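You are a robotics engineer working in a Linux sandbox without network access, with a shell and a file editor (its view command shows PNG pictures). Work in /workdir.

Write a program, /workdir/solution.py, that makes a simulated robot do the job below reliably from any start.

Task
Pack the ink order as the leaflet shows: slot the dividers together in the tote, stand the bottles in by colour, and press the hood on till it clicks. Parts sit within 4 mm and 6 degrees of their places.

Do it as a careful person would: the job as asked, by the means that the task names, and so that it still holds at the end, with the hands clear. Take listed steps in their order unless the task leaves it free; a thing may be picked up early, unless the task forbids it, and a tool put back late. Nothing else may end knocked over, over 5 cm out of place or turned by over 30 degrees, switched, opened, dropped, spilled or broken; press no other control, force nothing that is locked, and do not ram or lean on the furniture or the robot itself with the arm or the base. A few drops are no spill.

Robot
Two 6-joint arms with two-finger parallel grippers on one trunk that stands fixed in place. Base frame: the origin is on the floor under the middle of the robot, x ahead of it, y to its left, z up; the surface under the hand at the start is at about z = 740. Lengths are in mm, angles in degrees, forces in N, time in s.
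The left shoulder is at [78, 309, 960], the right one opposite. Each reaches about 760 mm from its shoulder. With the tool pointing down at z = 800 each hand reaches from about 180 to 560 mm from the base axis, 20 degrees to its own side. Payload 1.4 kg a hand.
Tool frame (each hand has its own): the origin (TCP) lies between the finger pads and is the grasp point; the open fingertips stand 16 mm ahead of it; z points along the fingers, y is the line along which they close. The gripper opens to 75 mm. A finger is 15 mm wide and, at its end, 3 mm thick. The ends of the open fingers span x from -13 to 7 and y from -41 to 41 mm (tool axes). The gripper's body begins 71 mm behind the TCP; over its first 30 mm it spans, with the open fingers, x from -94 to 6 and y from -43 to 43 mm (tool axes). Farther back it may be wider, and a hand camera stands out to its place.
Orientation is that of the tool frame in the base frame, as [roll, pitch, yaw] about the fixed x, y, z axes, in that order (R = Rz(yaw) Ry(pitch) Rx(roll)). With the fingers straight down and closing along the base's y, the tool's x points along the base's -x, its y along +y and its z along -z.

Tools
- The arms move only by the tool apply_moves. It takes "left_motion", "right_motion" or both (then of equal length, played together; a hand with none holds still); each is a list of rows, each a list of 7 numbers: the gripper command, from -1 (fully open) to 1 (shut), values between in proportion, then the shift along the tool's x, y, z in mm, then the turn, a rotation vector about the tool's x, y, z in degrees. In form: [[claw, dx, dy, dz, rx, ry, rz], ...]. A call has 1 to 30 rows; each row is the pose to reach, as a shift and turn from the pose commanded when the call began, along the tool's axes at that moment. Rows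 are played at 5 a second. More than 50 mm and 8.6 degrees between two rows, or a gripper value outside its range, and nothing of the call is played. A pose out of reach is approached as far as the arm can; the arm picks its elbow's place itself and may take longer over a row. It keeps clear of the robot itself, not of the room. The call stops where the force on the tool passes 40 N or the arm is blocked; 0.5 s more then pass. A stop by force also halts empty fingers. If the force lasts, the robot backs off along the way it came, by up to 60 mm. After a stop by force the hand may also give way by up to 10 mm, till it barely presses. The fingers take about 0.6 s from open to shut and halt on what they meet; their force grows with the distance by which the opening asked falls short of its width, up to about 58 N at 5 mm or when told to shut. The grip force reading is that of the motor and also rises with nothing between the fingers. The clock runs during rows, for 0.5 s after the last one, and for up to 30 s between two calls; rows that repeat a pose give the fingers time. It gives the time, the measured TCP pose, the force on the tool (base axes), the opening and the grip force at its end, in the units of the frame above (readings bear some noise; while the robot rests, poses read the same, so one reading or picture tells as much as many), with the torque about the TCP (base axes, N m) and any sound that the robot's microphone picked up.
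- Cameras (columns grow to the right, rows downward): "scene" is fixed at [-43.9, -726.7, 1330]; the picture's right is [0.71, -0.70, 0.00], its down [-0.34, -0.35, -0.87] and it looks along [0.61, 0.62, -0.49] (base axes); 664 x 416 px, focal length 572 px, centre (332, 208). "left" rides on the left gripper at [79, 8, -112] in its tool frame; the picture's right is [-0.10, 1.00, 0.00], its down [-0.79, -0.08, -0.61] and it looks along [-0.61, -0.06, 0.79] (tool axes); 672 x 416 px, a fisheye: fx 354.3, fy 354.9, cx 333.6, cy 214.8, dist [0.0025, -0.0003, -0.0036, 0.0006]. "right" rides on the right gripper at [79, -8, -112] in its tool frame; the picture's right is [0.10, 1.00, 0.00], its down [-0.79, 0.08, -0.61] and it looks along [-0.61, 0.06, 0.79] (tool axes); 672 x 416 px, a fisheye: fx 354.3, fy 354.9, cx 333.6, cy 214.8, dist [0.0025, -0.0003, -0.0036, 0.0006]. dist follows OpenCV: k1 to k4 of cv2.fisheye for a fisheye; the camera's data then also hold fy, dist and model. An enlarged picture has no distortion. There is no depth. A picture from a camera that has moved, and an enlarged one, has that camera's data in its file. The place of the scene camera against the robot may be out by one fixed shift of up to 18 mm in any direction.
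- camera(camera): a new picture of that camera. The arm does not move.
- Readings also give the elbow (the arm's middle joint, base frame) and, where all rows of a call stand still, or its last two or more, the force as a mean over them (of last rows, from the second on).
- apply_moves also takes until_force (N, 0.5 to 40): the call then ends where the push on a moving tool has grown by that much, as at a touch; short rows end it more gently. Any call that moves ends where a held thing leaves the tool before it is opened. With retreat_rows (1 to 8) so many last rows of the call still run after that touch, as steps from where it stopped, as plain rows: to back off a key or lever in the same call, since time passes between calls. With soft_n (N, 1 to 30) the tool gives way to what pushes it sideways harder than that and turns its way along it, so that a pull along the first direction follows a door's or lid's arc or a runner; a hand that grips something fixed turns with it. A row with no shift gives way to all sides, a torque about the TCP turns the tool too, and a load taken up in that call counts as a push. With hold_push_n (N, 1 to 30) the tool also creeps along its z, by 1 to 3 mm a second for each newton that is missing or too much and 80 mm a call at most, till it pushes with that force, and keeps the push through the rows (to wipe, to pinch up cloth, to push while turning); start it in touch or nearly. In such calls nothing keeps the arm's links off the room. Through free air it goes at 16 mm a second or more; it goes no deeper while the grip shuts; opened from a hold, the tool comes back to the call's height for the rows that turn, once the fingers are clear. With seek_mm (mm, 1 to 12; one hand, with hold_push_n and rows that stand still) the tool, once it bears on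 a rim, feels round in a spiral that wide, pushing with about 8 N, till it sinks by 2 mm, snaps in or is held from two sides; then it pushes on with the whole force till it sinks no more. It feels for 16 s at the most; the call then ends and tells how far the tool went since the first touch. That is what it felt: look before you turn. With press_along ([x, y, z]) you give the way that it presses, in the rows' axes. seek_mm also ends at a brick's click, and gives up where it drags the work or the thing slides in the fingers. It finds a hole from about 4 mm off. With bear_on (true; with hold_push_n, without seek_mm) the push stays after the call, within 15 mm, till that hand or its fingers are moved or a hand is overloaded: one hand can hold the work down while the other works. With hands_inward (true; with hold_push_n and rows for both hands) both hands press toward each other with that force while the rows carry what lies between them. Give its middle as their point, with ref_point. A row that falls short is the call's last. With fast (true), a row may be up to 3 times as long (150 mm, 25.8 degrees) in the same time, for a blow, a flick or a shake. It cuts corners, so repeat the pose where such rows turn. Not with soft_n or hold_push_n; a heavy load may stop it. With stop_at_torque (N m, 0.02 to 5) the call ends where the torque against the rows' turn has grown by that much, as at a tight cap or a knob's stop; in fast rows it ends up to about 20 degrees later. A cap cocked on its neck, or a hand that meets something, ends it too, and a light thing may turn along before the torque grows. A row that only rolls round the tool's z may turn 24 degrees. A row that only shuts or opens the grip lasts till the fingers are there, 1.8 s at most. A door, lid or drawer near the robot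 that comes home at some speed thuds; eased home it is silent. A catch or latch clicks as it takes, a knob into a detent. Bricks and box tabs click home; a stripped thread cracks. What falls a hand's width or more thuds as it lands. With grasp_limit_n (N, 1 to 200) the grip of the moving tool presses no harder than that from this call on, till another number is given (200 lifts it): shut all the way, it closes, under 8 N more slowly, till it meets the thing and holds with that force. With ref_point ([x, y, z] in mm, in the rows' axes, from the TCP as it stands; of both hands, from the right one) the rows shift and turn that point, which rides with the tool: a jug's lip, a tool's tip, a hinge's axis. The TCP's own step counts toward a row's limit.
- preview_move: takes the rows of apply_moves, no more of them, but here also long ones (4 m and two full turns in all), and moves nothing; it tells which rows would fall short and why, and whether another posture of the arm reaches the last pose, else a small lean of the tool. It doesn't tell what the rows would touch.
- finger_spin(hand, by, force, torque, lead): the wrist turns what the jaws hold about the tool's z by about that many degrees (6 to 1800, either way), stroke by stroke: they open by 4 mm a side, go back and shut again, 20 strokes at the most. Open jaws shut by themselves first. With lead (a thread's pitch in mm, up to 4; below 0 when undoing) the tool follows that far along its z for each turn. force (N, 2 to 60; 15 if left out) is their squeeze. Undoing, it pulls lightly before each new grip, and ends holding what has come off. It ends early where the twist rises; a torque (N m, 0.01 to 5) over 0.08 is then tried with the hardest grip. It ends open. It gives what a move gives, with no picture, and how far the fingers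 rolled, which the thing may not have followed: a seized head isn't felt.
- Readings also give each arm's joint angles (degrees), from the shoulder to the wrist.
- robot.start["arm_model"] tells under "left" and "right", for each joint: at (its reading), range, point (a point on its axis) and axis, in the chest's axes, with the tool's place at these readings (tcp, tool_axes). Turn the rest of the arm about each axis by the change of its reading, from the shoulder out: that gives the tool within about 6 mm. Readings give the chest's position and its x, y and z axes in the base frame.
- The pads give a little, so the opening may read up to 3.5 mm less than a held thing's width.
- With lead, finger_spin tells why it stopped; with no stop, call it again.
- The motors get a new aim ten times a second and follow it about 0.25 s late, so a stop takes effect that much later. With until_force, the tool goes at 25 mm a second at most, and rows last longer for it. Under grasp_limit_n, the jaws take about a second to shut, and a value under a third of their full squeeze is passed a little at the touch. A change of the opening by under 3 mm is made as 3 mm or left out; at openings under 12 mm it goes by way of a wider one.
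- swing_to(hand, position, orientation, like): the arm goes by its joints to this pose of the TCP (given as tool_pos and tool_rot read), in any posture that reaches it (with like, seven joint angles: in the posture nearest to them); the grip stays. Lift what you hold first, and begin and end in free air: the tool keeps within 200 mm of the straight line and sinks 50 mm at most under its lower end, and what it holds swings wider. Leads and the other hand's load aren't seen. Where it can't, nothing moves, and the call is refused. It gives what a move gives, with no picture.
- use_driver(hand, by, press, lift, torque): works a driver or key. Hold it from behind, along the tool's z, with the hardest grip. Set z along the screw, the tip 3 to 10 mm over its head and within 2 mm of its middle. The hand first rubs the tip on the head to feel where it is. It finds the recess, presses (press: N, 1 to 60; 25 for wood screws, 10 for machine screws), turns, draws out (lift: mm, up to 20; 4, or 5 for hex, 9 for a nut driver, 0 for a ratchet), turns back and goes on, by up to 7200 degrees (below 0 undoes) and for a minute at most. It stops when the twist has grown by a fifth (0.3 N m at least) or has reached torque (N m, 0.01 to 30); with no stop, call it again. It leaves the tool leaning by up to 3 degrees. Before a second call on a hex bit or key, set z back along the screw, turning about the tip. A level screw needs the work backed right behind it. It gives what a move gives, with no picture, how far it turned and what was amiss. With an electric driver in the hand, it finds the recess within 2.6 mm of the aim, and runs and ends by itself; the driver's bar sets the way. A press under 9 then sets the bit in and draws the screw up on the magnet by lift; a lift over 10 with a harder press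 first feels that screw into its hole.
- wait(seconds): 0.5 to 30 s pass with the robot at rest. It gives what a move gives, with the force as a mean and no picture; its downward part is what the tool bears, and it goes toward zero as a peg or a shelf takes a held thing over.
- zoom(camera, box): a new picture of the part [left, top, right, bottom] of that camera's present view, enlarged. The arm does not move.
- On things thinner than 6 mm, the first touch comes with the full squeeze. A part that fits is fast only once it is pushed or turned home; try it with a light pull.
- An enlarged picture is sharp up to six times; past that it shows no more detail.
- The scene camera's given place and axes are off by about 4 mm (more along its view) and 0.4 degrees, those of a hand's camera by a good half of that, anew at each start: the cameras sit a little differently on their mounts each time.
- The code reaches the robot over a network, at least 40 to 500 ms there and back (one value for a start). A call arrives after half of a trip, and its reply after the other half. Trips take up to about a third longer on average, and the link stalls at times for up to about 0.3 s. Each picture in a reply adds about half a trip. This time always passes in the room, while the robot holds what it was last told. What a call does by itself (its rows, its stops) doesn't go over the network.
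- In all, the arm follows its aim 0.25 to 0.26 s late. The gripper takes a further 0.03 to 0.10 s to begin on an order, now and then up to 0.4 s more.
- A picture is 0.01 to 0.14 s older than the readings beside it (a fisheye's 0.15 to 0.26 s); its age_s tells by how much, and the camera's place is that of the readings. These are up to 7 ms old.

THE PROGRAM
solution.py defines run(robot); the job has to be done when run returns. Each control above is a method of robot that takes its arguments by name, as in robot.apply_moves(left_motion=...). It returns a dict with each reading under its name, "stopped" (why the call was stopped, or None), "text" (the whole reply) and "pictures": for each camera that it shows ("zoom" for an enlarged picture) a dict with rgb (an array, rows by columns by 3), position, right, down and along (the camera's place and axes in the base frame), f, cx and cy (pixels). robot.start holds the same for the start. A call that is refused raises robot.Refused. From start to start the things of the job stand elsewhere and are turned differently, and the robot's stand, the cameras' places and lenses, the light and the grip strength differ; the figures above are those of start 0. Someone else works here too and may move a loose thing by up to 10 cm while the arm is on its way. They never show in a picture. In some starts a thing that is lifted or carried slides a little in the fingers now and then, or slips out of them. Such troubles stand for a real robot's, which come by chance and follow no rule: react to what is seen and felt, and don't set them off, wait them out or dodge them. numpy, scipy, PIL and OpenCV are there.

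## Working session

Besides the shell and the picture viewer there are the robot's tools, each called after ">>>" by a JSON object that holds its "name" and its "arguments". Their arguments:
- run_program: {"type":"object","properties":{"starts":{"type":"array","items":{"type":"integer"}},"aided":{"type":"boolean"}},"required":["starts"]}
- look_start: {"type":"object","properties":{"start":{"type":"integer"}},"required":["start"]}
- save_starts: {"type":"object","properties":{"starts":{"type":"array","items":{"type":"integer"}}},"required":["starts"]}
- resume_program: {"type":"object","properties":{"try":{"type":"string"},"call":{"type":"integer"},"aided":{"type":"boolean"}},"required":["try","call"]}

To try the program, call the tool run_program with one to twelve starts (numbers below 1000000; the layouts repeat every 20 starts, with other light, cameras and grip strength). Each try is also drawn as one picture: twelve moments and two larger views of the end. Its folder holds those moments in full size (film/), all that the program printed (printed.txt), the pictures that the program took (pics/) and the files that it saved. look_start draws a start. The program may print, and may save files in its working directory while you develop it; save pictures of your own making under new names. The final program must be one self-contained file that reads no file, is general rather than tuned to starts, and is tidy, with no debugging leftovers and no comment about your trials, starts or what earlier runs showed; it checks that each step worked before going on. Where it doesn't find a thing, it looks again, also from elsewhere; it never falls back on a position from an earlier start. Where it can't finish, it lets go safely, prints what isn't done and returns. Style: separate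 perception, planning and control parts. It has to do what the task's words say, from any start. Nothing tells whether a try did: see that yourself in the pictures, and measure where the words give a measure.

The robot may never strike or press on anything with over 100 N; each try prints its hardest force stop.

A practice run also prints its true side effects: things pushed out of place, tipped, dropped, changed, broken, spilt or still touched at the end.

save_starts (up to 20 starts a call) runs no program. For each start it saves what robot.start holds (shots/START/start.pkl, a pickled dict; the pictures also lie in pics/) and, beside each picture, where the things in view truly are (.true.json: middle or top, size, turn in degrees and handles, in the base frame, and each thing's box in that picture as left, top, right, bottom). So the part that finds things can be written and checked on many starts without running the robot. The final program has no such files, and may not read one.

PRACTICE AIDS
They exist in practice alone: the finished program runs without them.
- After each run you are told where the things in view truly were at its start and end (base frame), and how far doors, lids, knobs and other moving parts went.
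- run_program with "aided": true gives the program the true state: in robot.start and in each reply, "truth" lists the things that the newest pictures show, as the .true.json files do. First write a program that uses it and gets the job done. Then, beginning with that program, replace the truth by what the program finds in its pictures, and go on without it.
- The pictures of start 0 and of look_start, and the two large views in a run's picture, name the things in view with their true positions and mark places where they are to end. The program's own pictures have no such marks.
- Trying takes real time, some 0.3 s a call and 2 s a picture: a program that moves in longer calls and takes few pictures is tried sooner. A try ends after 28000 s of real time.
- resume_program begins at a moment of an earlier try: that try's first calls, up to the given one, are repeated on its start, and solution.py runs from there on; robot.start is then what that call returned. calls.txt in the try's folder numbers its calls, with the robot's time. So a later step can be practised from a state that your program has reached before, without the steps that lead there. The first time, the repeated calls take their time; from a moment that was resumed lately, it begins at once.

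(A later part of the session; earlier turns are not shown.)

View /workdir/runs/051_start316/film.png

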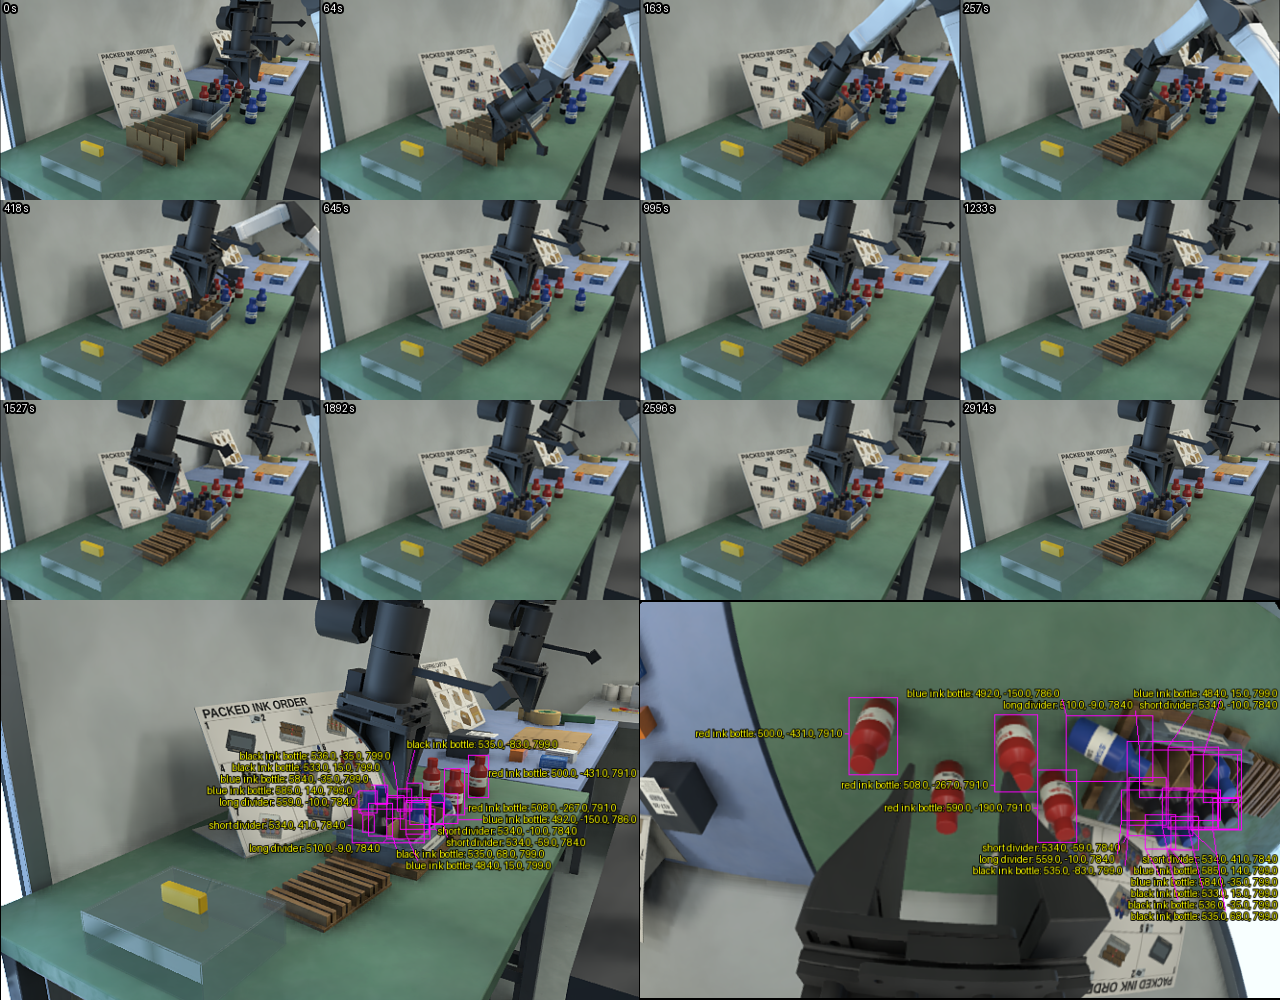

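```bash
cd /workdir && cat src/40_scene.py
```

```text
# =============================================================================
# Perception, part 2: where the hands and the things truly are.
# =============================================================================

PLAY = np.array([1.5, 1.5, 1.0, 0.5, 0.5, 0.5])     # how far a fit of the tote's contents may mislead
IN_FINGERS = [0.3, 1.5, 2.0, 1.0, 1.5, 0.1]         # how far a bottle may shift and turn about the grip
IN_CELL = [2.5, 2.5, 0.1, 0.1, 0.1, 0.1]            # and in its cell
OFF_CENTRE = 2.4                                    # how far from its cell's middle it may be left
SWINGS = (-4.5, 4.5, -9, 9)                         # how far a knock may swing it in the fingers
WHOLE = 100                                         # the edge points of a held bottle that nothing hides


class Failure(Exception):
    """A step that could not be done."""


class Calibration:
    """A Kalman filter over the errors of both arms' readings, with the tote as its landmark.

    An arm has an offset in each joint and one of the tool; the tote has x, y and yaw.
    """

    def __init__(self, linkages):
        self.linkages = linkages
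        self.slices = {"left": slice(0, 12), "right": slice(12, 24)}
        self.state = np.r_[np.zeros(24), 540.0, -30.0, 0.0]
        self.doubt = np.diag(np.r_[np.tile([1, 3, 4, 4, 2, 3.5, 3, 3, 3, 0.5, 0.5, 0.5], 2), 45, 60, 6] ** 2)
        self.last = {side: linkage.at for side, linkage in linkages.items()}
        for side, y in (("left", 150), ("right", -150)):
            joints = linkages[side].solve(pose([480, y, 850], tool_rotation(0, 20)))[0]
            slopes = slopes_of(lambda change: self.tool(side, joints, change)[:3, 3], 27)
            self._update(slopes, np.zeros(3), np.eye(3) * 6.0 ** 2)

    def tool(self, side, joints, change=0):
        errors = (self.state + change)[self.slices[side]]
        return nudge(self.linkages[side].forward(joints + errors[:6])[0], errors[6:])

    def tote(self, change=0):
        x, y, yaw = (self.state + change)[24:]
        return upright([x, y, TABLE], yaw)

    def joints(self, side, tools):
        """The readings at which the tool truly has these poses, and the room left to the limits."""
        linkage, errors = self.linkages[side], self.state[self.slices[side]]
        joints, slack = linkage.solve(np.asarray(tools) @ inverse(nudge(np.eye(4), errors[6:])))
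        return joints - errors[:6], np.minimum(slack, linkage.room(joints - errors[:6]))

    def drift(self, side, joints):
        """The errors change a little with the posture, and the joints have some play."""
        moved = np.abs(joints - self.last[side])
        play = np.minimum(moved, [0.2, 0.1, 0.1, 0.1, 0.1, 0.1]) + 0.012 * moved + 0.02
        shift = 0.3 + 0.02 * np.linalg.norm(moved)
        index = np.arange(27)[self.slices[side]]
        self.doubt[index, index] += np.r_[play, [shift] * 3, [shift / 6] * 3] ** 2
        self.last[side] = joints

    def expect(self, side, joints, mount, place=np.eye(4), on_tote=True):
        """The pose in the camera's frame of a place on the tote or in the room, and its slopes by the state."""
        def seen(change=0):
            where = self.tote(change) @ place if on_tote else place
            return inverse(self.tool(side, joints, change) @ mount) @ where

        self.drift(side, joints)
        expected = seen()
        return expected, slopes_of(lambda change: offset(expected, seen(change)), 27)

    def learn(self, side, joints, mount, fit):
        """Take in a fit of the tote."""
        noise = fit.doubt + np.diag([0.15, 0.15, 0.15, 0.05, 0.05, 0.05]) ** 2
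        before, doubt = self.state.copy(), self.doubt.copy()
        for _ in range(3):
            self.doubt = doubt.copy()
            expected, slopes = self.expect(side, joints, mount)
            surprise = offset(expected, fit.frame) + slopes @ (self.state - before)
            self.state = before.copy()
            self._update(slopes, surprise, noise)

    def _update(self, slopes, surprise, noise):
        gain = self.doubt @ slopes.T @ np.linalg.inv(slopes @ self.doubt @ slopes.T + noise)
        self.state = self.state + gain @ surprise
        self.doubt = self.doubt - gain @ slopes @ self.doubt
        self.doubt = (self.doubt + self.doubt.T) / 2


@dataclass(eq=False)
class Thing:
    name: str
    body: Body                  # its shape in pictures
    hull: Body                  # its shape as an obstacle
    place: np.ndarray           # its pose in its holder's frame
    holder: object = None       # a hand, the tote, the rack, or None for the table
    width: float = 0.0          # where it is gripped
    colour: int = OTHER
    weight: float = 0.0
    sightings: int = 0          # how often a look over the table has found it
    home: np.ndarray = None     # its pose when it was first taken up
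    corrections: int = 0        # how often it has been taken up again to centre it

    @property
    def frame(self):
        return self.place if self.holder is None else self.holder.frame @ self.place

    @property
    def middle(self):
        return apply(self.frame, self.body.middle)

    def move_to(self, frame, holder=None):
        self.holder = holder
        self.place = frame if holder is None else inverse(holder.frame) @ frame


def new_bottle(colour, place, holder=None):
    return Thing(f"{COLOUR_NAMES[colour]} bottle", BOTTLES[colour], BOTTLE_HULL, place, holder, 2 * CAP_RADIUS, colour,
                 BOTTLE_WEIGHT)


def nearest_cell(place):
    return min(ALL_CELLS, key=lambda cell: np.linalg.norm(cell - place[:3, 3]))


def is_lying(frame):
    return frame[2, 2] < 0.7


def end_for_end(frame):
    """A lying bottle turned round about its label."""
    return frame @ pose([0, 0, 74], turn([180, 0, 0]))


class Tote:
    name, body, hull, holder, colour = "tote", TOTE, TOTE_HULL, None, OTHER

    def __init__(self, calibration):
        self.calibration = calibration

    @property
    def frame(self):
        return self.calibration.tote()


class Scene:
    """What is known of the things, and how pictures bring it up to date."""

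    def __init__(self, calibration, hands):
        self.calibration, self.hands = calibration, hands
        self.tote = Tote(calibration)
        self.things = [self.tote]
        self.misses = []            # the tool's poses for the grasps that failed
        self.rack = Thing("rack", RACK, RACK_HULL, np.eye(4))
        # Until the leaflet is seen, the room right behind the tote counts as taken.
        self.leaflet = Thing("leaflet", LEAFLET, LEAFLET_HULL, pose([125, 0, 0]), self.tote)
        self.hood = Thing("hood", HOOD, HOOD, np.eye(4), width=2 * HANDLE_SIZE[1], weight=HOOD_WEIGHT)
        self.dividers = [Thing("long divider" if length == LONG else "short divider", DIVIDERS[length],
                               DIVIDERS[length], place, self.rack, 3.0)
                         for length, place in zip(RACK_LENGTHS, RACK_PLACES)]

    def add(self, *things):
        self.things += [thing for thing in things if thing not in self.things]

    def forget(self, *things):
        self.things = [thing for thing in self.things if thing not in things]

    def bottles(self, colours=BOTTLES):
        return [thing for thing in self.things if thing.colour in colours]

    def bottle_in(self, cell):
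        return next((bottle for bottle in self.bottles() if bottle.holder is self.tote
                     and np.linalg.norm(bottle.place[:2, 3] - cell[:2]) < PITCH / 2), None)

    def missing_colours(self):
        return [colour for colour, cells in CELLS.items() if len(self.bottles([colour])) < len(cells)]

    def all_found(self):
        """Whether there is a bottle for each cell, with those that lie seen more than once."""
        return (all(len(self.bottles([colour])) == len(cells) for colour, cells in CELLS.items())
                and all(bottle.sightings > 1 for bottle in self.bottles() if is_lying(bottle.frame)))

    def is_packed(self, bottle):
        """Whether a bottle stands on the floor of a cell of its colour."""
        return bottle.holder is self.tote and bottle.place[2, 2] > np.cos(np.radians(5)) and any(
            np.abs(bottle.place[:3, 3] - cell).max() < 6 for cell in CELLS[bottle.colour])

    def is_off_centre(self, bottle):
        """Whether a packed bottle stands too far from the middle of its cell; each correction allows a little more."""
        return self.is_packed(bottle) and (np.linalg.norm((bottle.place[:3, 3] - nearest_cell(bottle.place))[:2])
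                                           > OFF_CENTRE + 0.12 * bottle.corrections)

    def hiding(self, hand, *apart):
        """The bodies that may hide something from a hand's camera, in the camera's frame."""
        to_camera = inverse(hand.camera)
        placed = [(hand_body(other.opening, 3 if other is hand else 4), to_camera @ other.frame)
                  for other in self.hands.values()]
        return placed + [(thing.body, to_camera @ thing.frame) for thing in self.things if thing not in apart]

    @staticmethod
    def with_parts(thing, parts):
        return Group([(thing.body, np.eye(4))] + [(part.body, part.place) for part in parts])

    def spread(self, hand, frame, own, on_tote):
        """The doubt about a thing's pose in a hand's picture: its own, and that about the hand."""
        place = inverse(self.tote.frame) @ frame if on_tote else frame
        slopes = self.calibration.expect(hand.side, hand.joints, hand.mount, place, on_tote)[1]
        return np.diag(np.square(own)) + slopes @ self.calibration.doubt @ slopes.T

    @staticmethod
    def fix_on_fingers(hand, view):
        """Correct the camera's place on a hand by where its picture shows the open fingers."""
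        fits = [find_body(view, OPEN_FINGERS, shifted(inverse(hand.stated_mount), [0, 0, depth]),
                          np.diag([2.5, 2, 2.5, 0.1, 0.1, 0.1]) ** 2, tries=1) for depth in range(-8, 9, 4)]
        hand.mount = inverse(max(fits, key=lambda fit: fit.support).frame)

    def fix_on_tote(self, hand, view, least=0.3, loose=None):
        """Correct a hand's readings by where its picture shows the tote.  Tells whether it does.

        What stands in the tote helps to find it, but has some play, so its own edges have the last word.
        """
        parts = [thing for thing in self.things if thing.holder is self.tote and thing not in (self.hood, loose)]
        others = self.hiding(hand, self.tote, *parts)
        whole = Group([(TOTE, np.eye(4)), (NEST, np.eye(4)), *((part.body, part.place) for part in parts)])
        rough = find_body(view, whole, inverse(hand.camera) @ self.tote.frame,
                          self.spread(hand, self.tote.frame, [2, 2, 2, 0.6, 0.6, 0.6], True), others, max(least, 0.4))
        if rough.support < least or rough.points < 50:
            return False
        others += [(body, rough.frame @ place) for body, place in whole.parts[1:]]
        fit = fit_body(view, TOTE, rough.frame, rough.doubt + np.diag(PLAY) ** 2, others, 4.0)
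        self.calibration.learn(hand.side, hand.joints, hand.mount, fit)
        return True

    def measure(self, hand, view, thing, own, least=0.4, guesses=None, tries=4, body=None):
        """Update a thing's pose from a hand's picture; own is the doubt about each guess at it.

        Tells how well the picture supports it, or 0 where that is too little.
        """
        parts = [divider for divider in self.dividers if divider.holder is thing]
        body = body or self.with_parts(thing, parts)
        others, marker = self.hiding(hand, thing, *parts), HANDLE if thing is self.hood else None
        fit = max((find_body(view, body, inverse(hand.camera) @ guess,
                             self.spread(hand, guess, own, thing.holder is self.tote), others,
                             tries=tries, marker=marker) for guess in guesses or [thing.frame]),
                  key=lambda found: found.worth)
        if fit.support < least or fit.points < 15:
            return 0.0
        thing.move_to(hand.camera @ fit.frame, thing.holder)
        return fit.support

    def measure_held(self, hand, view):
        """A held bottle may slide and swing in the fingers; its distance, which shows poorly, stays as gripped.

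        A wide swing can be told only where the whole bottle shows.
        """
        bottle, others = hand.load, self.hiding(hand, hand.load)

        def fit_about(gripped):
            spread = spread_about(inverse(gripped)[:3, 3], IN_FINGERS)
            return max((find_body(view, bottle.body, inverse(hand.mount) @ gripped @ pose(-slide * UP), spread, others,
                                  tries=1) for slide in (0, 5, 10)), key=lambda found: found.worth)

        fit = fit_about(hand.gripped)
        for gripped in [pose(rotation=turn([0, swing, 0])) @ hand.gripped for swing in SWINGS if fit.points >= WHOLE]:
            swung = fit_about(gripped)
            if swung.points >= WHOLE and swung.support > max(1.12 * fit.support, 0.45):
                fit, hand.gripped = swung, gripped
        if fit.support >= 0.25 and fit.points >= 15:
            bottle.place = hand.mount @ fit.frame
        if fit.support >= 0.5 and fit.points >= 15:
            hand.gripped = hand.gripped @ pose(offset(hand.gripped, bottle.place)[2] * UP)

    def measure_packed(self, hand, view, bottle):
        """Update where in its cell a bottle stands, from a picture in which the tote has been found."""
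        centred = upright(nearest_cell(bottle.place), yaw_of(bottle.place))
        return self.measure(hand, view, bottle, IN_CELL, 0.2, [self.tote.frame @ centred], tries=1)

    def find_rack(self, hand, view):
        """The rack with the dividers that are in it, to the left of the tote."""
        beside = self.tote.frame @ pose([-10, 250, 0])
        for shift, own in (((0, 0), (35, 20)), ((-60, 40), (40, 40)), ((40, 60), (40, 40))):
            if self.measure(hand, view, self.rack, [*own, 1, 0.3, 0.3, 8], 0.48, [shifted(beside, [*shift, 0])]):
                self.add(self.rack, *(divider for divider in self.dividers if divider.holder is self.rack))
                return True
        return False

    def find_leaflet(self, hand, view):
        """The leaflet behind the tote, by the stretch of table that its paper hides."""
        spots = apply(self.tote.frame, list(itertools.product(range(100, 300, 6), range(-420, 421, 6), [0])))
        pixels, shown = self.in_view(hand, view, spots)
        colours = np.log((view.sample(pixels[None])[0, shown] + 6) / (np.median(view.rgb, (0, 1)) + 6))
        paper = np.clip((colours[:, 0] - colours[:, 1] - 0.12) / 0.06, -1, colours[:, 1:].min(1) > -0.1)
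        eye = hand.camera[:3, 3]

        def miss(guess):
            frame = shifted(self.tote.frame @ upright([*guess[:2], 0], guess[2]), -eye)
            return -paper @ (trace([(LEAFLET, frame)], unit(spots[shown] - eye))[3] == 0)

        best = differential_evolution(miss, [(110, 240), (-180, 180), (-18, 18)], maxiter=25, popsize=8, seed=0,
                                      polish=False)
        if -best.fun > 0.5 * np.maximum(paper, 0).sum() + 30:
            self.leaflet.place = upright([*best.x[:2], 0], best.x[2])
            self.leaflet.sightings += 1

    def find_hood(self, hand, view):
        """The hood on the table, by its yellow handle."""
        count, _, stats, middles = cv2.connectedComponentsWithStats(
            (likeness(view.rgb, YELLOW) > 0.5).astype(np.uint8))
        for blob in sorted(range(1, count), key=lambda index: -stats[index, cv2.CC_STAT_AREA])[:3]:
            spot = on_level(hand.camera, view.rays(middles[blob]), TABLE + HANDLE_CENTRE[2])
            if stats[blob, cv2.CC_STAT_AREA] < 150 or not 200 < spot[0] < 850:
                continue
            guesses = [upright([*spot[:2], TABLE], yaw) for yaw in range(-90, 90, 30)]
            if self.measure(hand, view, self.hood, [6, 6, 1, 0.3, 0.3, 10], 0.42, guesses, tries=2):
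                self.add(self.hood)
                return True
        return False

    def find_bottles(self, hand, view, toppled=False):
        """Bring the bottles on the table up to date: add the new ones and forget those that are gone."""
        unseen = [bottle for bottle in self.bottles() if bottle.holder is None]
        taken = [(thing.hull, thing.frame) for thing in self.things if thing not in unseen]
        for colour, guess in bottle_guesses(view, hand.camera, toppled):
            middle = apply(guess, BOTTLE_HULL.middle)
            core = apply(guess, [(0, 0, z) for z in (20, 45, 70)])
            marks, share = (BOTTLE_FLANKS, 0.65) if is_lying(guess) else (BOTTLE_TOP, 0.6)
            if (any(body.clearance(apply(inverse(frame), core)).min() < 14 for body, frame in taken)
                    or self.in_view(hand, view, apply(guess, marks), *unseen)[1].mean() < share):
                continue
            known = [old for old in unseen if np.linalg.norm(middle - old.middle) < 38]
            bottle = next((old for old in known if old.colour == colour), None) or new_bottle(colour, guess)
            own, guesses = (([1, 8, 6, 8, 0.3, 0.1], [guess, end_for_end(guess)]) if is_lying(guess)
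                            else ([6, 6, 1, 0.3, 0.3, 0.1], [guess]))
            if self.measure(hand, view, bottle, own, 0.5, guesses, tries=0):
                bottle.sightings += 1
                taken.append((bottle.hull, bottle.frame))
                unseen = [old for old in unseen if old not in known]
                self.forget(*known)
                self.add(bottle)
        self.forget(*[bottle for bottle in unseen if self.colour_share(hand, view, bottle) < 0.35])

    def find_packed(self, hand, view):
        """Bring the bottles in the tote up to date; one that is missing may have fallen into a free cell."""
        def merit(bottle):
            return self.measure_packed(hand, view, bottle) + np.nan_to_num(self.colour_share(hand, view, bottle)) / 2

        for bottle in filter(None, map(self.bottle_in, ALL_CELLS)):
            if self.colour_share(hand, view, bottle) < 0.3:
                self.forget(bottle)
            else:
                self.measure_packed(hand, view, bottle)
        for colour in self.missing_colours():
            guesses = [new_bottle(colour, pose(cell), self.tote) for cell in ALL_CELLS if not self.bottle_in(cell)]
            merits = [merit(guess) for guess in guesses]
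            if max(merits, default=0) > (0.82 if colour == BLACK else 0.5):     # an empty cell is dark, too
                self.add(guesses[np.argmax(merits)])

    def in_view(self, hand, view, points, *apart):
        """The points' pixels, and which of the points the picture shows."""
        seen = apply(inverse(hand.camera), points)
        pixels = view.project(seen)
        free = trace(self.hiding(hand, *apart), unit(seen))[0] > np.linalg.norm(seen, axis=1)
        return pixels, free & view.contains(pixels, 5) & (seen[:, 2] > 0)

    def colour_share(self, hand, view, bottle):
        """How much of a bottle's top has its colour in a picture; not a number if that is hidden."""
        pixels, shown = self.in_view(hand, view, apply(bottle.frame, BOTTLE_TOP), bottle)
        return view.likeness_at(pixels[None, shown], bottle.colour, 1.5).mean() if shown.mean() > 0.45 else np.nan


def bottle_guesses(view, camera, toppled):
    """The poses on the table where the colours are those of a bottle, as (colour, pose), standing ones first."""
    across = np.arange(-540, 540, 4) + np.copysign(140, camera[1, 3])
    grid = np.stack(np.meshgrid(np.arange(200, 800, 4), across, TABLE), -1)[:, :, 0]
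    facing = np.arctan2(camera[1, 3] - grid[..., 1], camera[0, 3] - grid[..., 0])

    def ring(radius, height, angles):
        return [np.stack([radius * np.cos(a), radius * np.sin(a), height + 0 * a], -1)
                for a in facing + np.radians(angles)[:, None, None]]

    patterns = [(np.eye(4), [*BOTTLE_TOP, *ring(BOTTLE_RADIUS, 55, [-45, 0, 45])],
                 ring(BOTTLE_RADIUS, 44, [-45, 0, 45]) + ring(CAP_RADIUS + 4, BOTTLE_HEIGHT, [130, 180, 230]))]
    for heading in range(0, 360, 15) if toppled else ():
        frame = lying([0, 0, BOTTLE_RADIUS], heading)
        coloured = [(5, s * y, z) for y, z in ((12, 8), (14, 62), (8, 78), (7, 96)) for s in (-1, 1)]
        plain = [(20, 0, 37), (0, 0, 122), *[(0, s * y, z) for y, z in ((34, 60), (23, 98)) for s in (-1, 1)]]
        patterns.append((frame, apply(frame, coloured), apply(frame, plain)))
    scores = {colour: [] for colour in BOTTLES}
    for _, *parts in patterns:
        parts = [[view.project(apply(inverse(camera), grid + point)) for point in part] for part in parts]
        for colour in BOTTLES:
            inside, beside = (np.mean([view.likeness_at(pixels, colour, 1.0) for pixels in part], 0) for part in parts)
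            scores[colour].append(cv2.GaussianBlur(inside - 0.45 * beside, (0, 0), 0.7) * (inside > 0.6))
    for kind in (slice(0, 1), slice(1, None))[:1 + toppled]:
        found = []
        for colour, maps in scores.items():
            score, which = np.max(maps[kind], 0), np.argmax(maps[kind], 0)
            peaks = (score > 0) & (score == cv2.dilate(score, np.ones((7, 7))))
            found += [(merit, colour, shifted(patterns[kind][index][0], spot))
                      for merit, index, spot in zip(score[peaks], which[peaks], grid[peaks])]
        yield from (item[1:] for item in sorted(found, key=lambda item: -item[0])[:60])


def on_level(camera, rays, height):
    """Where rays from a camera meet a level plane."""
    rays = rays @ camera[:3, :3].T
    return camera[:3, 3] + rays * (height - camera[2, 3]) / np.minimum(rays[..., 2:], -1e-3)
```

```bash
cd /workdir && cat src/50_planning.py
```

```text
# =============================================================================
# Planning: grasps, clearances and paths.
# =============================================================================

AMPLE = 30.0            # a clearance beyond which more makes no difference
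FINGER_CREDIT = 9.0     # the fingers may come this much closer to things than the rest of the hand
RELAY_COST = 45.0       # of setting a bottle down on its way
MISS_COST = 150.0       # of a grasp like one that has failed
BOTTLE_HANDS = {"right": 0, "left": 8}      # the cost of using each hand for a bottle
DIVIDER_OPENING, BOTTLE_OPENING, NARROW_OPENING, WIDE_OPENING, HOOD_OPENING = 18.0, 44.0, 38.0, 58.0, 36.0
TRUNK_FRONT = 200.0     # the tool stays ahead of this
# Changes of the joints that arch a path upward and tuck it in toward the shoulder, the smallest first.
DETOURS = sorted((np.array([0, -arch - tuck, 1.8 * tuck, -0.8 * tuck, 0, 0])
                  for tuck in (0, 6, 12, 20, 30) for arch in (0, 2, 4, 7, 10, 14)), key=lambda change: -change[1])


def obstacles(scene, *apart):
    """What a hand must keep clear of, as (body, pose) pairs."""
    placed = [(thing.hull, thing.frame) for thing in (*scene.things, scene.leaflet) if thing not in apart]
    return placed + [(TRUNK_HULL, np.eye(4))]


def partner_body(hand):
    return hand_body(hand.partner.opening, 10), hand.partner.frame


def clearance(frames, points, placed):
    """For each pose, the least distance of the points that ride on it from the table and the bodies."""
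    frames = np.asarray(frames)
    cloud = (points @ frames[:, :3, :3].transpose(0, 2, 1) + frames[:, None, :3, 3]).reshape(-1, 3)
    least = np.minimum(cloud[:, 2] - TABLE, AMPLE)
    for body, frame in placed:
        local = apply(inverse(frame), cloud)
        near = np.all((local > body.corners.min(0) - AMPLE) & (local < body.corners.max(0) + AMPLE), 1)
        if near.any():
            least[near] = np.minimum(least[near], body.clearance(local[near]))
    return least.reshape(len(frames), -1).min(1)


def hand_clearance(tools, opening, placed):
    fingers, rest = hand_probes(opening)
    return np.minimum(clearance(tools, fingers, placed) + FINGER_CREDIT, clearance(tools, rest, placed))


def within_reach(hand, tool, pivot, most=40):
    """The joints for a pose, tipped toward the robot about a pivot if it is out of reach, and that tip."""
    outward = unit((tool[:3, 3] - hand.linkage.points[0]) * [1, 1, 0])
    tips = np.arange(0, most + 0.1, 0.5)
    joints, room = hand.joints_for([turned_about(tool, pivot, tip * np.cross(outward, UP)) for tip in tips])
    first = np.flatnonzero(room >= 1)
    return (joints[first[0]], tips[first[0]]) if len(first) else (None, np.inf)


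def straight_path(hand, *goals, pivot=(0, 0, 0), step=10.0):
    """Joints along straight lines of the tool; pivot is in the tool frame."""
    tools = []
    for start, goal in zip((hand.frame, *goals), goals):
        change = offset(start, goal)
        count = int(max(np.linalg.norm(change[:3]), 3 * np.linalg.norm(change[3:])) / step) + 1
        tools += [nudge(start, change * share) for share in np.arange(1, count + 1) / count]
    path = [within_reach(hand, tool, apply(tool, pivot))[0] for tool in tools]
    if any(joints is None for joints in path):
        raise Failure(f"the {hand.side} hand cannot reach there")


def free_path(scene, hand, goal_joints):
    """Joints from here to the goal, by the least detour that clears the things."""
    start, load = hand.joints, hand.load
    placed = obstacles(scene, load) + [partner_body(hand)]
    change = offset(hand.frame, hand.tool_at(goal_joints))
    count = int(max(np.linalg.norm(change[:3]) / 18, np.linalg.norm(change[3:]) / 3.5,
                    np.abs(goal_joints - start).max() / 4)) + 3
    share = np.linspace(0, 1, count + 1)
    progress = (1 - np.cos(np.pi * share)) / 2
    best = (-np.inf, None)
    direct = start + np.outer(progress, goal_joints - start)
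    high = hand.joints_for(pose([400, hand.linkage.points[0, 1], TABLE + 280], tool_rotation(0, 20)))[0]
    upward = [(high - direct) * [0, 1, 1, 1, 1, 0] * part for part in (0.4, 0.7, 1)]
    for detour in DETOURS + upward:
        path = direct + np.minimum(1, 1.3 * np.sin(np.pi * share))[:, None] * detour
        if hand.linkage.room(path).min() < min(hand.linkage.room(direct).min(), 0):
            continue
        tools = np.array([hand.tool_at(joints) for joints in path])
        gaps = np.minimum(hand_clearance(tools, hand.opening, placed), tools[:, 0, 3] - TRUNK_FRONT)
        if load is not None:
            gaps = np.minimum(gaps, clearance(tools @ load.place, surface_points(load.hull), placed))
        wanted = np.minimum(22, np.minimum(gaps[0] - 2 + 90 * progress, gaps[-1] - 2 + 90 * (1 - progress)))
        shortfall = np.min(gaps - wanted)
        if shortfall >= 0:
            return path[1:]
        if shortfall > best[0]:
            best = (shortfall, path[1:])
    if best[0] < -16:
        raise Failure(f"the {hand.side} hand has no free way")
    return best[1]


def surface_points(body):
    return np.vstack([body.corners, Body.outline(body, None, 15.0)[0]])


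@dataclass
class End:
    """Where a thing is taken from or put: the poses that will do, each with its cost."""
    thing: object
    options: list
    top: float              # the hand must also reach the thing with its origin at this height
    others: tuple = ()      # obstacles besides the things


@dataclass
class Transfer:
    """One hand's way of taking a thing from where it is to a goal."""
    cost: float = np.inf
    hand: object = None
    thing: object = None
    source: np.ndarray = None   # the thing's pose, among those that look the same
    grip: np.ndarray = None     # the tool's pose in the thing's frame
    goal: np.ndarray = None
    opening: float = 0.0

    def poised(self, distance):
        """The tool's pose some way short of its grip on the thing."""
        tool = self.thing.frame @ self.grip
        return shifted(tool, distance * unit(UP - tool[:3, 1] * tool[2, 1]))

    def keep_turn(self, anchor):
        """Of the thing's newly measured pose, keep only where one of its points is."""
        shift = apply(self.thing.frame, anchor) - apply(self.source, anchor)
        self.thing.move_to(shifted(self.source, shift), self.thing.holder)


def alike(frame, yaws, cost=0.0):
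    return [(nudge(frame, [0, 0, 0, 0, 0, yaw]), cost) for yaw in yaws]


def rate_end(scene, hand, end, grips, opening):
    """For each grip the cost of the best option, by the room to move and to things, and that option."""
    frames, costs = (np.array(column) for column in zip(*end.options))
    tools = frames[:, None] @ np.array([grip for grip, _ in grips])
    raised = tools.copy()
    raised[..., 2, 3] += end.top - frames[:, None, 2, 3]
    joints, room = hand.joints_for(tools)
    room = np.minimum(room, hand.joints_for(raised)[1])
    gaps = np.zeros_like(room)
    if (room >= 1).any():
        gaps[room >= 1] = hand_clearance(tools[room >= 1], opening, [*obstacles(scene, end.thing), *end.others])
    misses = sum(np.abs((tools - missed) / [0.25, 0.25, 0.25, 25]).max((2, 3)) < 1 for missed in scene.misses)
    costs = (costs[:, None] + MISS_COST * misses + np.where(gaps < 5, np.inf, 0.35 * np.maximum(24 - gaps, 0) ** 2)
             + 0.15 * np.maximum(22 - room, 0) ** 2
             + 0.04 * np.abs(joints[..., 5]) + 0.1 * np.abs(joints[..., 4] - 90))
    return costs.min(0), frames[costs.argmin(0)]


def plan_transfers(scene, hand_costs, sources, goals, grips, opening):
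    """For each source and each goal the cheapest transfer; the grips come with their costs."""
    table = [[Transfer() for _ in goals] for _ in sources]
    for side, hand_cost in hand_costs.items():
        hand = scene.hands[side]
        rated = [[rate_end(scene, hand, end, grips, opening) for end in ends] for ends in (sources, goals)]
        for (i, (taking, taken)), (j, (putting, put)) in itertools.product(*map(enumerate, rated)):
            costs = hand_cost + taking + putting + [cost for _, cost in grips]
            k = costs.argmin()
            if costs[k] < table[i][j].cost:
                table[i][j] = Transfer(costs[k], hand, sources[i].thing, taken[k], grips[k][0], put[k], opening)
    return table


def cheapest(*rows):
    return min(itertools.chain(*rows), key=lambda transfer: transfer.cost, default=Transfer())


def plan_route(scene, sources, stops, goals, hold, *relay_holds):
    """A bottle's transfer to a goal, or first to a stop on the table if that is better.

    A hold is a list of grips and the opening for them.
    """
    transfers = partial(plan_transfers, scene, BOTTLE_HANDS)
    direct = cheapest(*transfers(sources, goals, *hold))
    if direct.cost < RELAY_COST + 40:
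        return direct
    onward = [cheapest(row).cost + RELAY_COST for row in transfers(stops, goals, *hold)]
    return cheapest([direct], *([replace(first, cost=first.cost + rest) for first, rest in zip(row, onward)]
                                for way in (hold, *relay_holds) for row in transfers(sources, stops, *way)))


def free_spots(scene, radius, *apart):
    """Places on the table with nothing within a radius."""
    spots = np.array([(x, y, TABLE) for x in range(360, 561, 50) for y in range(-476, 477, 56)], float)
    gaps = [body.clearance(apply(inverse(frame), spots + 10 * UP)) for body, frame in obstacles(scene, *apart)]
    return spots[np.min(gaps, 0) > radius]


def plan_set_down(scene, hand):
    """A pose for what a hand holds: a bottle stands or else lies on a free spot, other things go where they were."""
    load, options = hand.load, []
    for spot in free_spots(scene, BOTTLE_RADIUS + 26, load) if load.colour in BOTTLES else ():
        options += alike(pose(spot), range(0, 360, 15), 0.1 * np.linalg.norm(spot - load.middle))
        options += [(lying(spot + BOTTLE_RADIUS * UP, heading) @ upright([0, 0, -50], side), 500)
                    for heading in range(0, 360, 30) for side in (0, 180)]
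    home = shifted(load.home, RACK_BARS * UP) if load in scene.dividers else load.home     # over its groove
    end = End(load, options or alike(home, (0, 180)), TABLE + 50)
    costs, goals = rate_end(scene, hand, end, [(inverse(load.place), 0)], hand.opening)
    if np.isinf(costs[0]):
        raise Failure(f"there is no place to set the {load.name} down")
    return goals[0]


def plan_divider(scene, dividers, seat, length):
    """A divider is gripped on its top edge between the slots, by fingers that lean along it.

    Far away it may be let go once it is in its guides, and go in leaning toward the robot.
    """
    spots = {LONG: {-85: 12, -70: 9, -25: 0, -12: 3, 0: 8, 12: 3, 25: 0}, SHORT: {-60: 11, -50: 9, -3: 0}}[length]
    grips = [(pose([x, 0, DIVIDER_HEIGHT - 10], tool_rotation(0, lean)), cost + 0.5 * abs(lean - 20))
             for x, cost in spots.items() for lean in np.arange(5, 71, 2.5)]
    endings = [(0, 0, 0), (18, 0, 20), (34, 0, 30)]
    if length == LONG:
        endings += [(42, 0, 36)] + [(45, s * roll, 36 + 5 * roll) for roll in (4, 8, 10, 12) for s in (-1, 1)]
    options = [(frame @ pose([0, 0, height], turn([roll, 0, 0])), cost) for height, roll, cost in endings
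               for frame, _ in alike(scene.tote.frame @ seat, (0, 180))]
    goal = End(None, options, TABLE + (TOTE_RIM if length == LONG else DIVIDER_TOP) + 5)
    sources = [End(divider, alike(divider.frame, (0, 180)), divider.frame[2, 3] + 20) for divider in dividers]
    return cheapest(*plan_transfers(scene, {"left": 0, "right": 25}, sources, [goal], grips, DIVIDER_OPENING))


def standing_end(bottle, position, yaws=range(-90, 91, 10)):
    in_tote = position[2] > TABLE + TOTE_FLOOR / 2 and (bottle is None or bottle.holder is not None)
    return End(bottle, alike(pose(position), yaws), TABLE + (DIVIDER_TOP + 10 if in_tote else 20))


def lying_end(bottle, middle, heading, cost=0.0):
    options = [(lying(middle, heading) @ upright(-BOTTLE_HULL.middle, side + roll), cost + 0.01 * roll ** 2)
               for side in (0, 180) for roll in range(-36, 37, 12)]
    return End(bottle, options, middle[2] + 40)


CAP_GRIPS = [(pose(CAP_CENTRE + 3 * UP, tool_rotation(0, lean)), 0.025 * (lean - 20) ** 2)
             for lean in np.arange(10, 61, 2.5)]
SIDE_GRIPS = [(pose(CAP_CENTRE, tool_rotation(0, lean)) @ pose([0, 0, -7]), 0.1 * abs(lean - 60))
              for lean in (*range(-65, -34, 5), *range(35, 126, 5))]
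BODY_GRIPS = [(pose([0, 0, z], tool_rotation(0, lean)) @ pose([0, 0, -6]), 40 + 0.2 * abs(lean - 110) + abs(z - 36))
              for z in (12, 36) for lean in range(70, 156, 7)]


def plan_bottle(scene, bottles, cells):
    """The next move of a standing bottle, toward the cell that is hardest to reach."""
    if not (bottles and cells):
        return Transfer()
    sources = [standing_end(bottle, bottle.frame[:3, 3]) for bottle in bottles]
    goals = [standing_end(None, apply(scene.tote.frame, cell)) for cell in cells]
    for goal in goals:
        goal.thing = next((bottle for bottle in bottles if bottle.holder is scene.tote), None)
    table = plan_transfers(scene, BOTTLE_HANDS, sources, goals, CAP_GRIPS, BOTTLE_OPENING)
    hardest = np.argmax([cheapest(column).cost for column in zip(*table)])
    stops = [standing_end(None, spot) for spot in free_spots(scene, BOTTLE_RADIUS + 28)]
    return plan_route(scene, sources, stops, [goals[hardest]], (CAP_GRIPS, BOTTLE_OPENING))


def plan_centring(scene, bottle):
    """A grip on a bottle that stays in its cell."""
    end = standing_end(bottle, bottle.frame[:3, 3])
    return cheapest(*plan_transfers(scene, BOTTLE_HANDS, [end], [end], CAP_GRIPS, BOTTLE_OPENING))


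def plan_raising(scene, bottle):
    """A lying bottle is gripped across its cap and stood up, or first laid down where that can be done."""
    heading = np.degrees(np.arctan2(bottle.frame[1, 2], bottle.frame[0, 2]))
    goals = [replace(standing_end(None, spot, range(-180, 180, 15)), thing=bottle)
             for spot in free_spots(scene, BOTTLE_RADIUS + 28, bottle)]
    spots = sorted(free_spots(scene, BOTTLE_HEIGHT / 2 + 25, bottle),
                   key=lambda spot: np.linalg.norm(spot - bottle.middle))
    stops = [lying_end(bottle, spot + BOTTLE_RADIUS * UP, way, 3 * rank)
             for rank, spot in enumerate(spots[:14]) for way in range(-90, 91, 45)]
    return plan_route(scene, [lying_end(bottle, bottle.middle, heading)], stops, goals,
                      (SIDE_GRIPS, NARROW_OPENING), (BODY_GRIPS, WIDE_OPENING))


def plan_clearing(scene, bottle):
    """Take the nearest standing bottle that can be moved away from one that cannot be got at."""
    def distance(position):
        return np.linalg.norm(position[:2] - apply(bottle.frame, CAP_CENTRE)[:2])

    near = sorted((other for other in scene.bottles() if other.holder is None and other is not bottle
                   and not is_lying(other.frame) and distance(other.middle) < 170), key=lambda b: distance(b.middle))
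    goals = [standing_end(None, spot) for spot in free_spots(scene, BOTTLE_RADIUS + 28) if distance(spot) > 190]
    sources = [standing_end(other, other.frame[:3, 3]) for other in near]
    table = plan_transfers(scene, BOTTLE_HANDS, sources, goals, CAP_GRIPS, BOTTLE_OPENING)
    return next((plan for plan in map(cheapest, table) if plan.hand), Transfer())


def plan_hood(scene):
    """The hood is gripped across its handle, by fingers that lean along it."""
    grips = [(pose([x, 0, HOOD_SIZE[2] + 18], tool_rotation(0, lean)), 0.4 * abs(x) + 0.5 * abs(lean - 15))
             for x in (0, -10, -18) for lean in np.arange(5, 76, 2.5)]
    source = End(scene.hood, alike(scene.hood.frame, (0, 180)), scene.hood.frame[2, 3] + 30)
    goal = End(scene.hood, alike(scene.tote.frame @ HOOD_SEAT, (0, 180)), TABLE + TOTE_FLOOR + BOTTLE_HEIGHT + 14)
    return cheapest(*plan_transfers(scene, {"left": 0, "right": 8}, [source], [goal], grips, HOOD_OPENING))


def plan_press(scene, hands, point, others=()):
    """One of the hands, and its pose with the shut fingertips on a point."""
    grips = [(pose(rotation=tool_rotation(0, lean)) @ pose(-FINGERTIP), abs(lean - 10.0))
             for lean in np.arange(5, 51, 2.5)]
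    end = End(None, alike(pose(point + 10 * UP), np.arange(-60, 61, 5)), point[2] + 25, others)
    best = cheapest(*plan_transfers(scene, {hand.side: 0 for hand in hands}, [end], [end], grips, 0))
    if best.hand is None:
        raise Failure("no hand can press there")
    return best.hand, shifted(best.goal @ best.grip, -10 * UP)


def plan_hood_press(scene, force):
    """A hand on each end of the hood: on its middle line, or as much nearer as it takes to bring a force to bear."""
    for x in (0, -18, -35, -50):
        posts = []
        for side, y in (("left", 78), ("right", -78)):
            point = apply(scene.tote.frame, [x, y, TOTE_FLANGE + HOOD_SIZE[2]])
            posts.append(plan_press(scene, [scene.hands[side]], point, [(hand_body(0), tool) for _, tool in posts]))
        if sum(hand.strength(hand.joints_for(tool)[0]) for hand, tool in posts) > force:
            break
    return posts


@dataclass
class Gate:
    """A level that a point of a thing has to pass on its way in; poses are in the tote's frame."""
    key: list               # that point, in the thing's frame
    goal: np.ndarray        # the thing's pose as it passes
    tolerances: list = ()   # of its shift and turn about the point; the third is for the hovering height
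    way: list = ()          # or else the poses by which it feels its way through
    aim: float = -7.0       # the height to go for
    passed: float = -2.0    # the height that counts as through
    slack: float = 0.0      # and how much higher, where two pushes get no farther


def divider_gates(seat, length, roll):
    """A divider goes in with its front raised and a little ahead, is drawn back to the wall, and is levelled."""
    end = length / 2

    def tipped(along, ahead, level, tip):
        lifted = seat @ pose([ahead + along, 0, level - TOTE_FLOOR], turn([roll, 0, 0]) @ turn([0, -tip, 0]))
        return lifted @ pose([-along, 0, 0])

    if length == LONG:
        first = Gate([-end, 0, 0], tipped(-end, 3, TOTE_RIM, 4), [2, 1.5, 3, 2, 1.3, 0.9])
        stations = [(-4, 3, 3.2), (-3, -7, 0.5) if abs(roll) > 5 else (-3, -12, 1)]
    else:
        first = Gate([0, 0, 0], tipped(0, 4.5, DIVIDER_TOP, 5.5), [2.5, 1.5, 3, 1.5, 2, 1.5])
        stations = [(4, 4, 5), (-4, 2, 4.5), (-3, -14, 2)]
    way = [tipped(end, ahead, TOTE_RIM + level, tip) for ahead, level, tip in stations]
    return [first, Gate([end, 0, 0], tipped(end, 0, TOTE_RIM, 0), way=way)]


def mouth_gate(seat):
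    return Gate([0, 0, 0], shifted(seat, DIVIDER_HEIGHT * UP), [1.1, 1.1, 3, 2, 2, 30])


def floor_gate(seat):
    return Gate([0, 0, 0], seat, [1.0, 1.0, 4, 1.2, 1.2, 30], aim=-1.0, passed=3.0, slack=9.0)


def hood_gates(seat, corner):
    """The hood goes on with one corner lowered and a little outside, is drawn against the tote, and is levelled."""
    outward = np.array([*corner, 0])
    key = outward * [TOTE_OUTSIDE[1], TOTE_OUTSIDE[0], 0]

    def tipped(outside, level, share):
        shift = outside * outward + (level + TOTE_RIM - TOTE_FLANGE) * UP
        return seat @ pose(key + shift, turn(share * np.cross(UP, outward * [4.7, 6.7, 0]))) @ pose(-key)

    stations = [(4.5, -12, 1), (-3.5, -13, 1), (-3, -13.5, 0.35), (-1.5, -14, 0)]
    return [Gate(key, tipped(4.5, 0, 1), [2.5, 2.5, 3, 1.5, 1.5, 1.2]),
            Gate(-key, tipped(0, 0, 0), way=[tipped(*station) for station in stations], passed=-6.0)]


def plan_hood_routes(scene, hand, seat):
    """The hood's gates for the corners that may go first: those on the hand's side, with room to move, are best."""
    rated = []
    for corner in itertools.product((-1, 1), repeat=2):
        gates = hood_gates(seat, corner)
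        frames = scene.tote.frame @ np.array([gates[0].goal, *gates[1].way])
        room = hand.joints_for(frames @ inverse(hand.load.place))[1].min()
        rated.append((room - 3 * corner[0] * (room > 3), gates))
    rated.sort(key=lambda item: -item[0])
    return [gates for rank, (merit, gates) in enumerate(rated[:3]) if merit > 0 or not rank]
```

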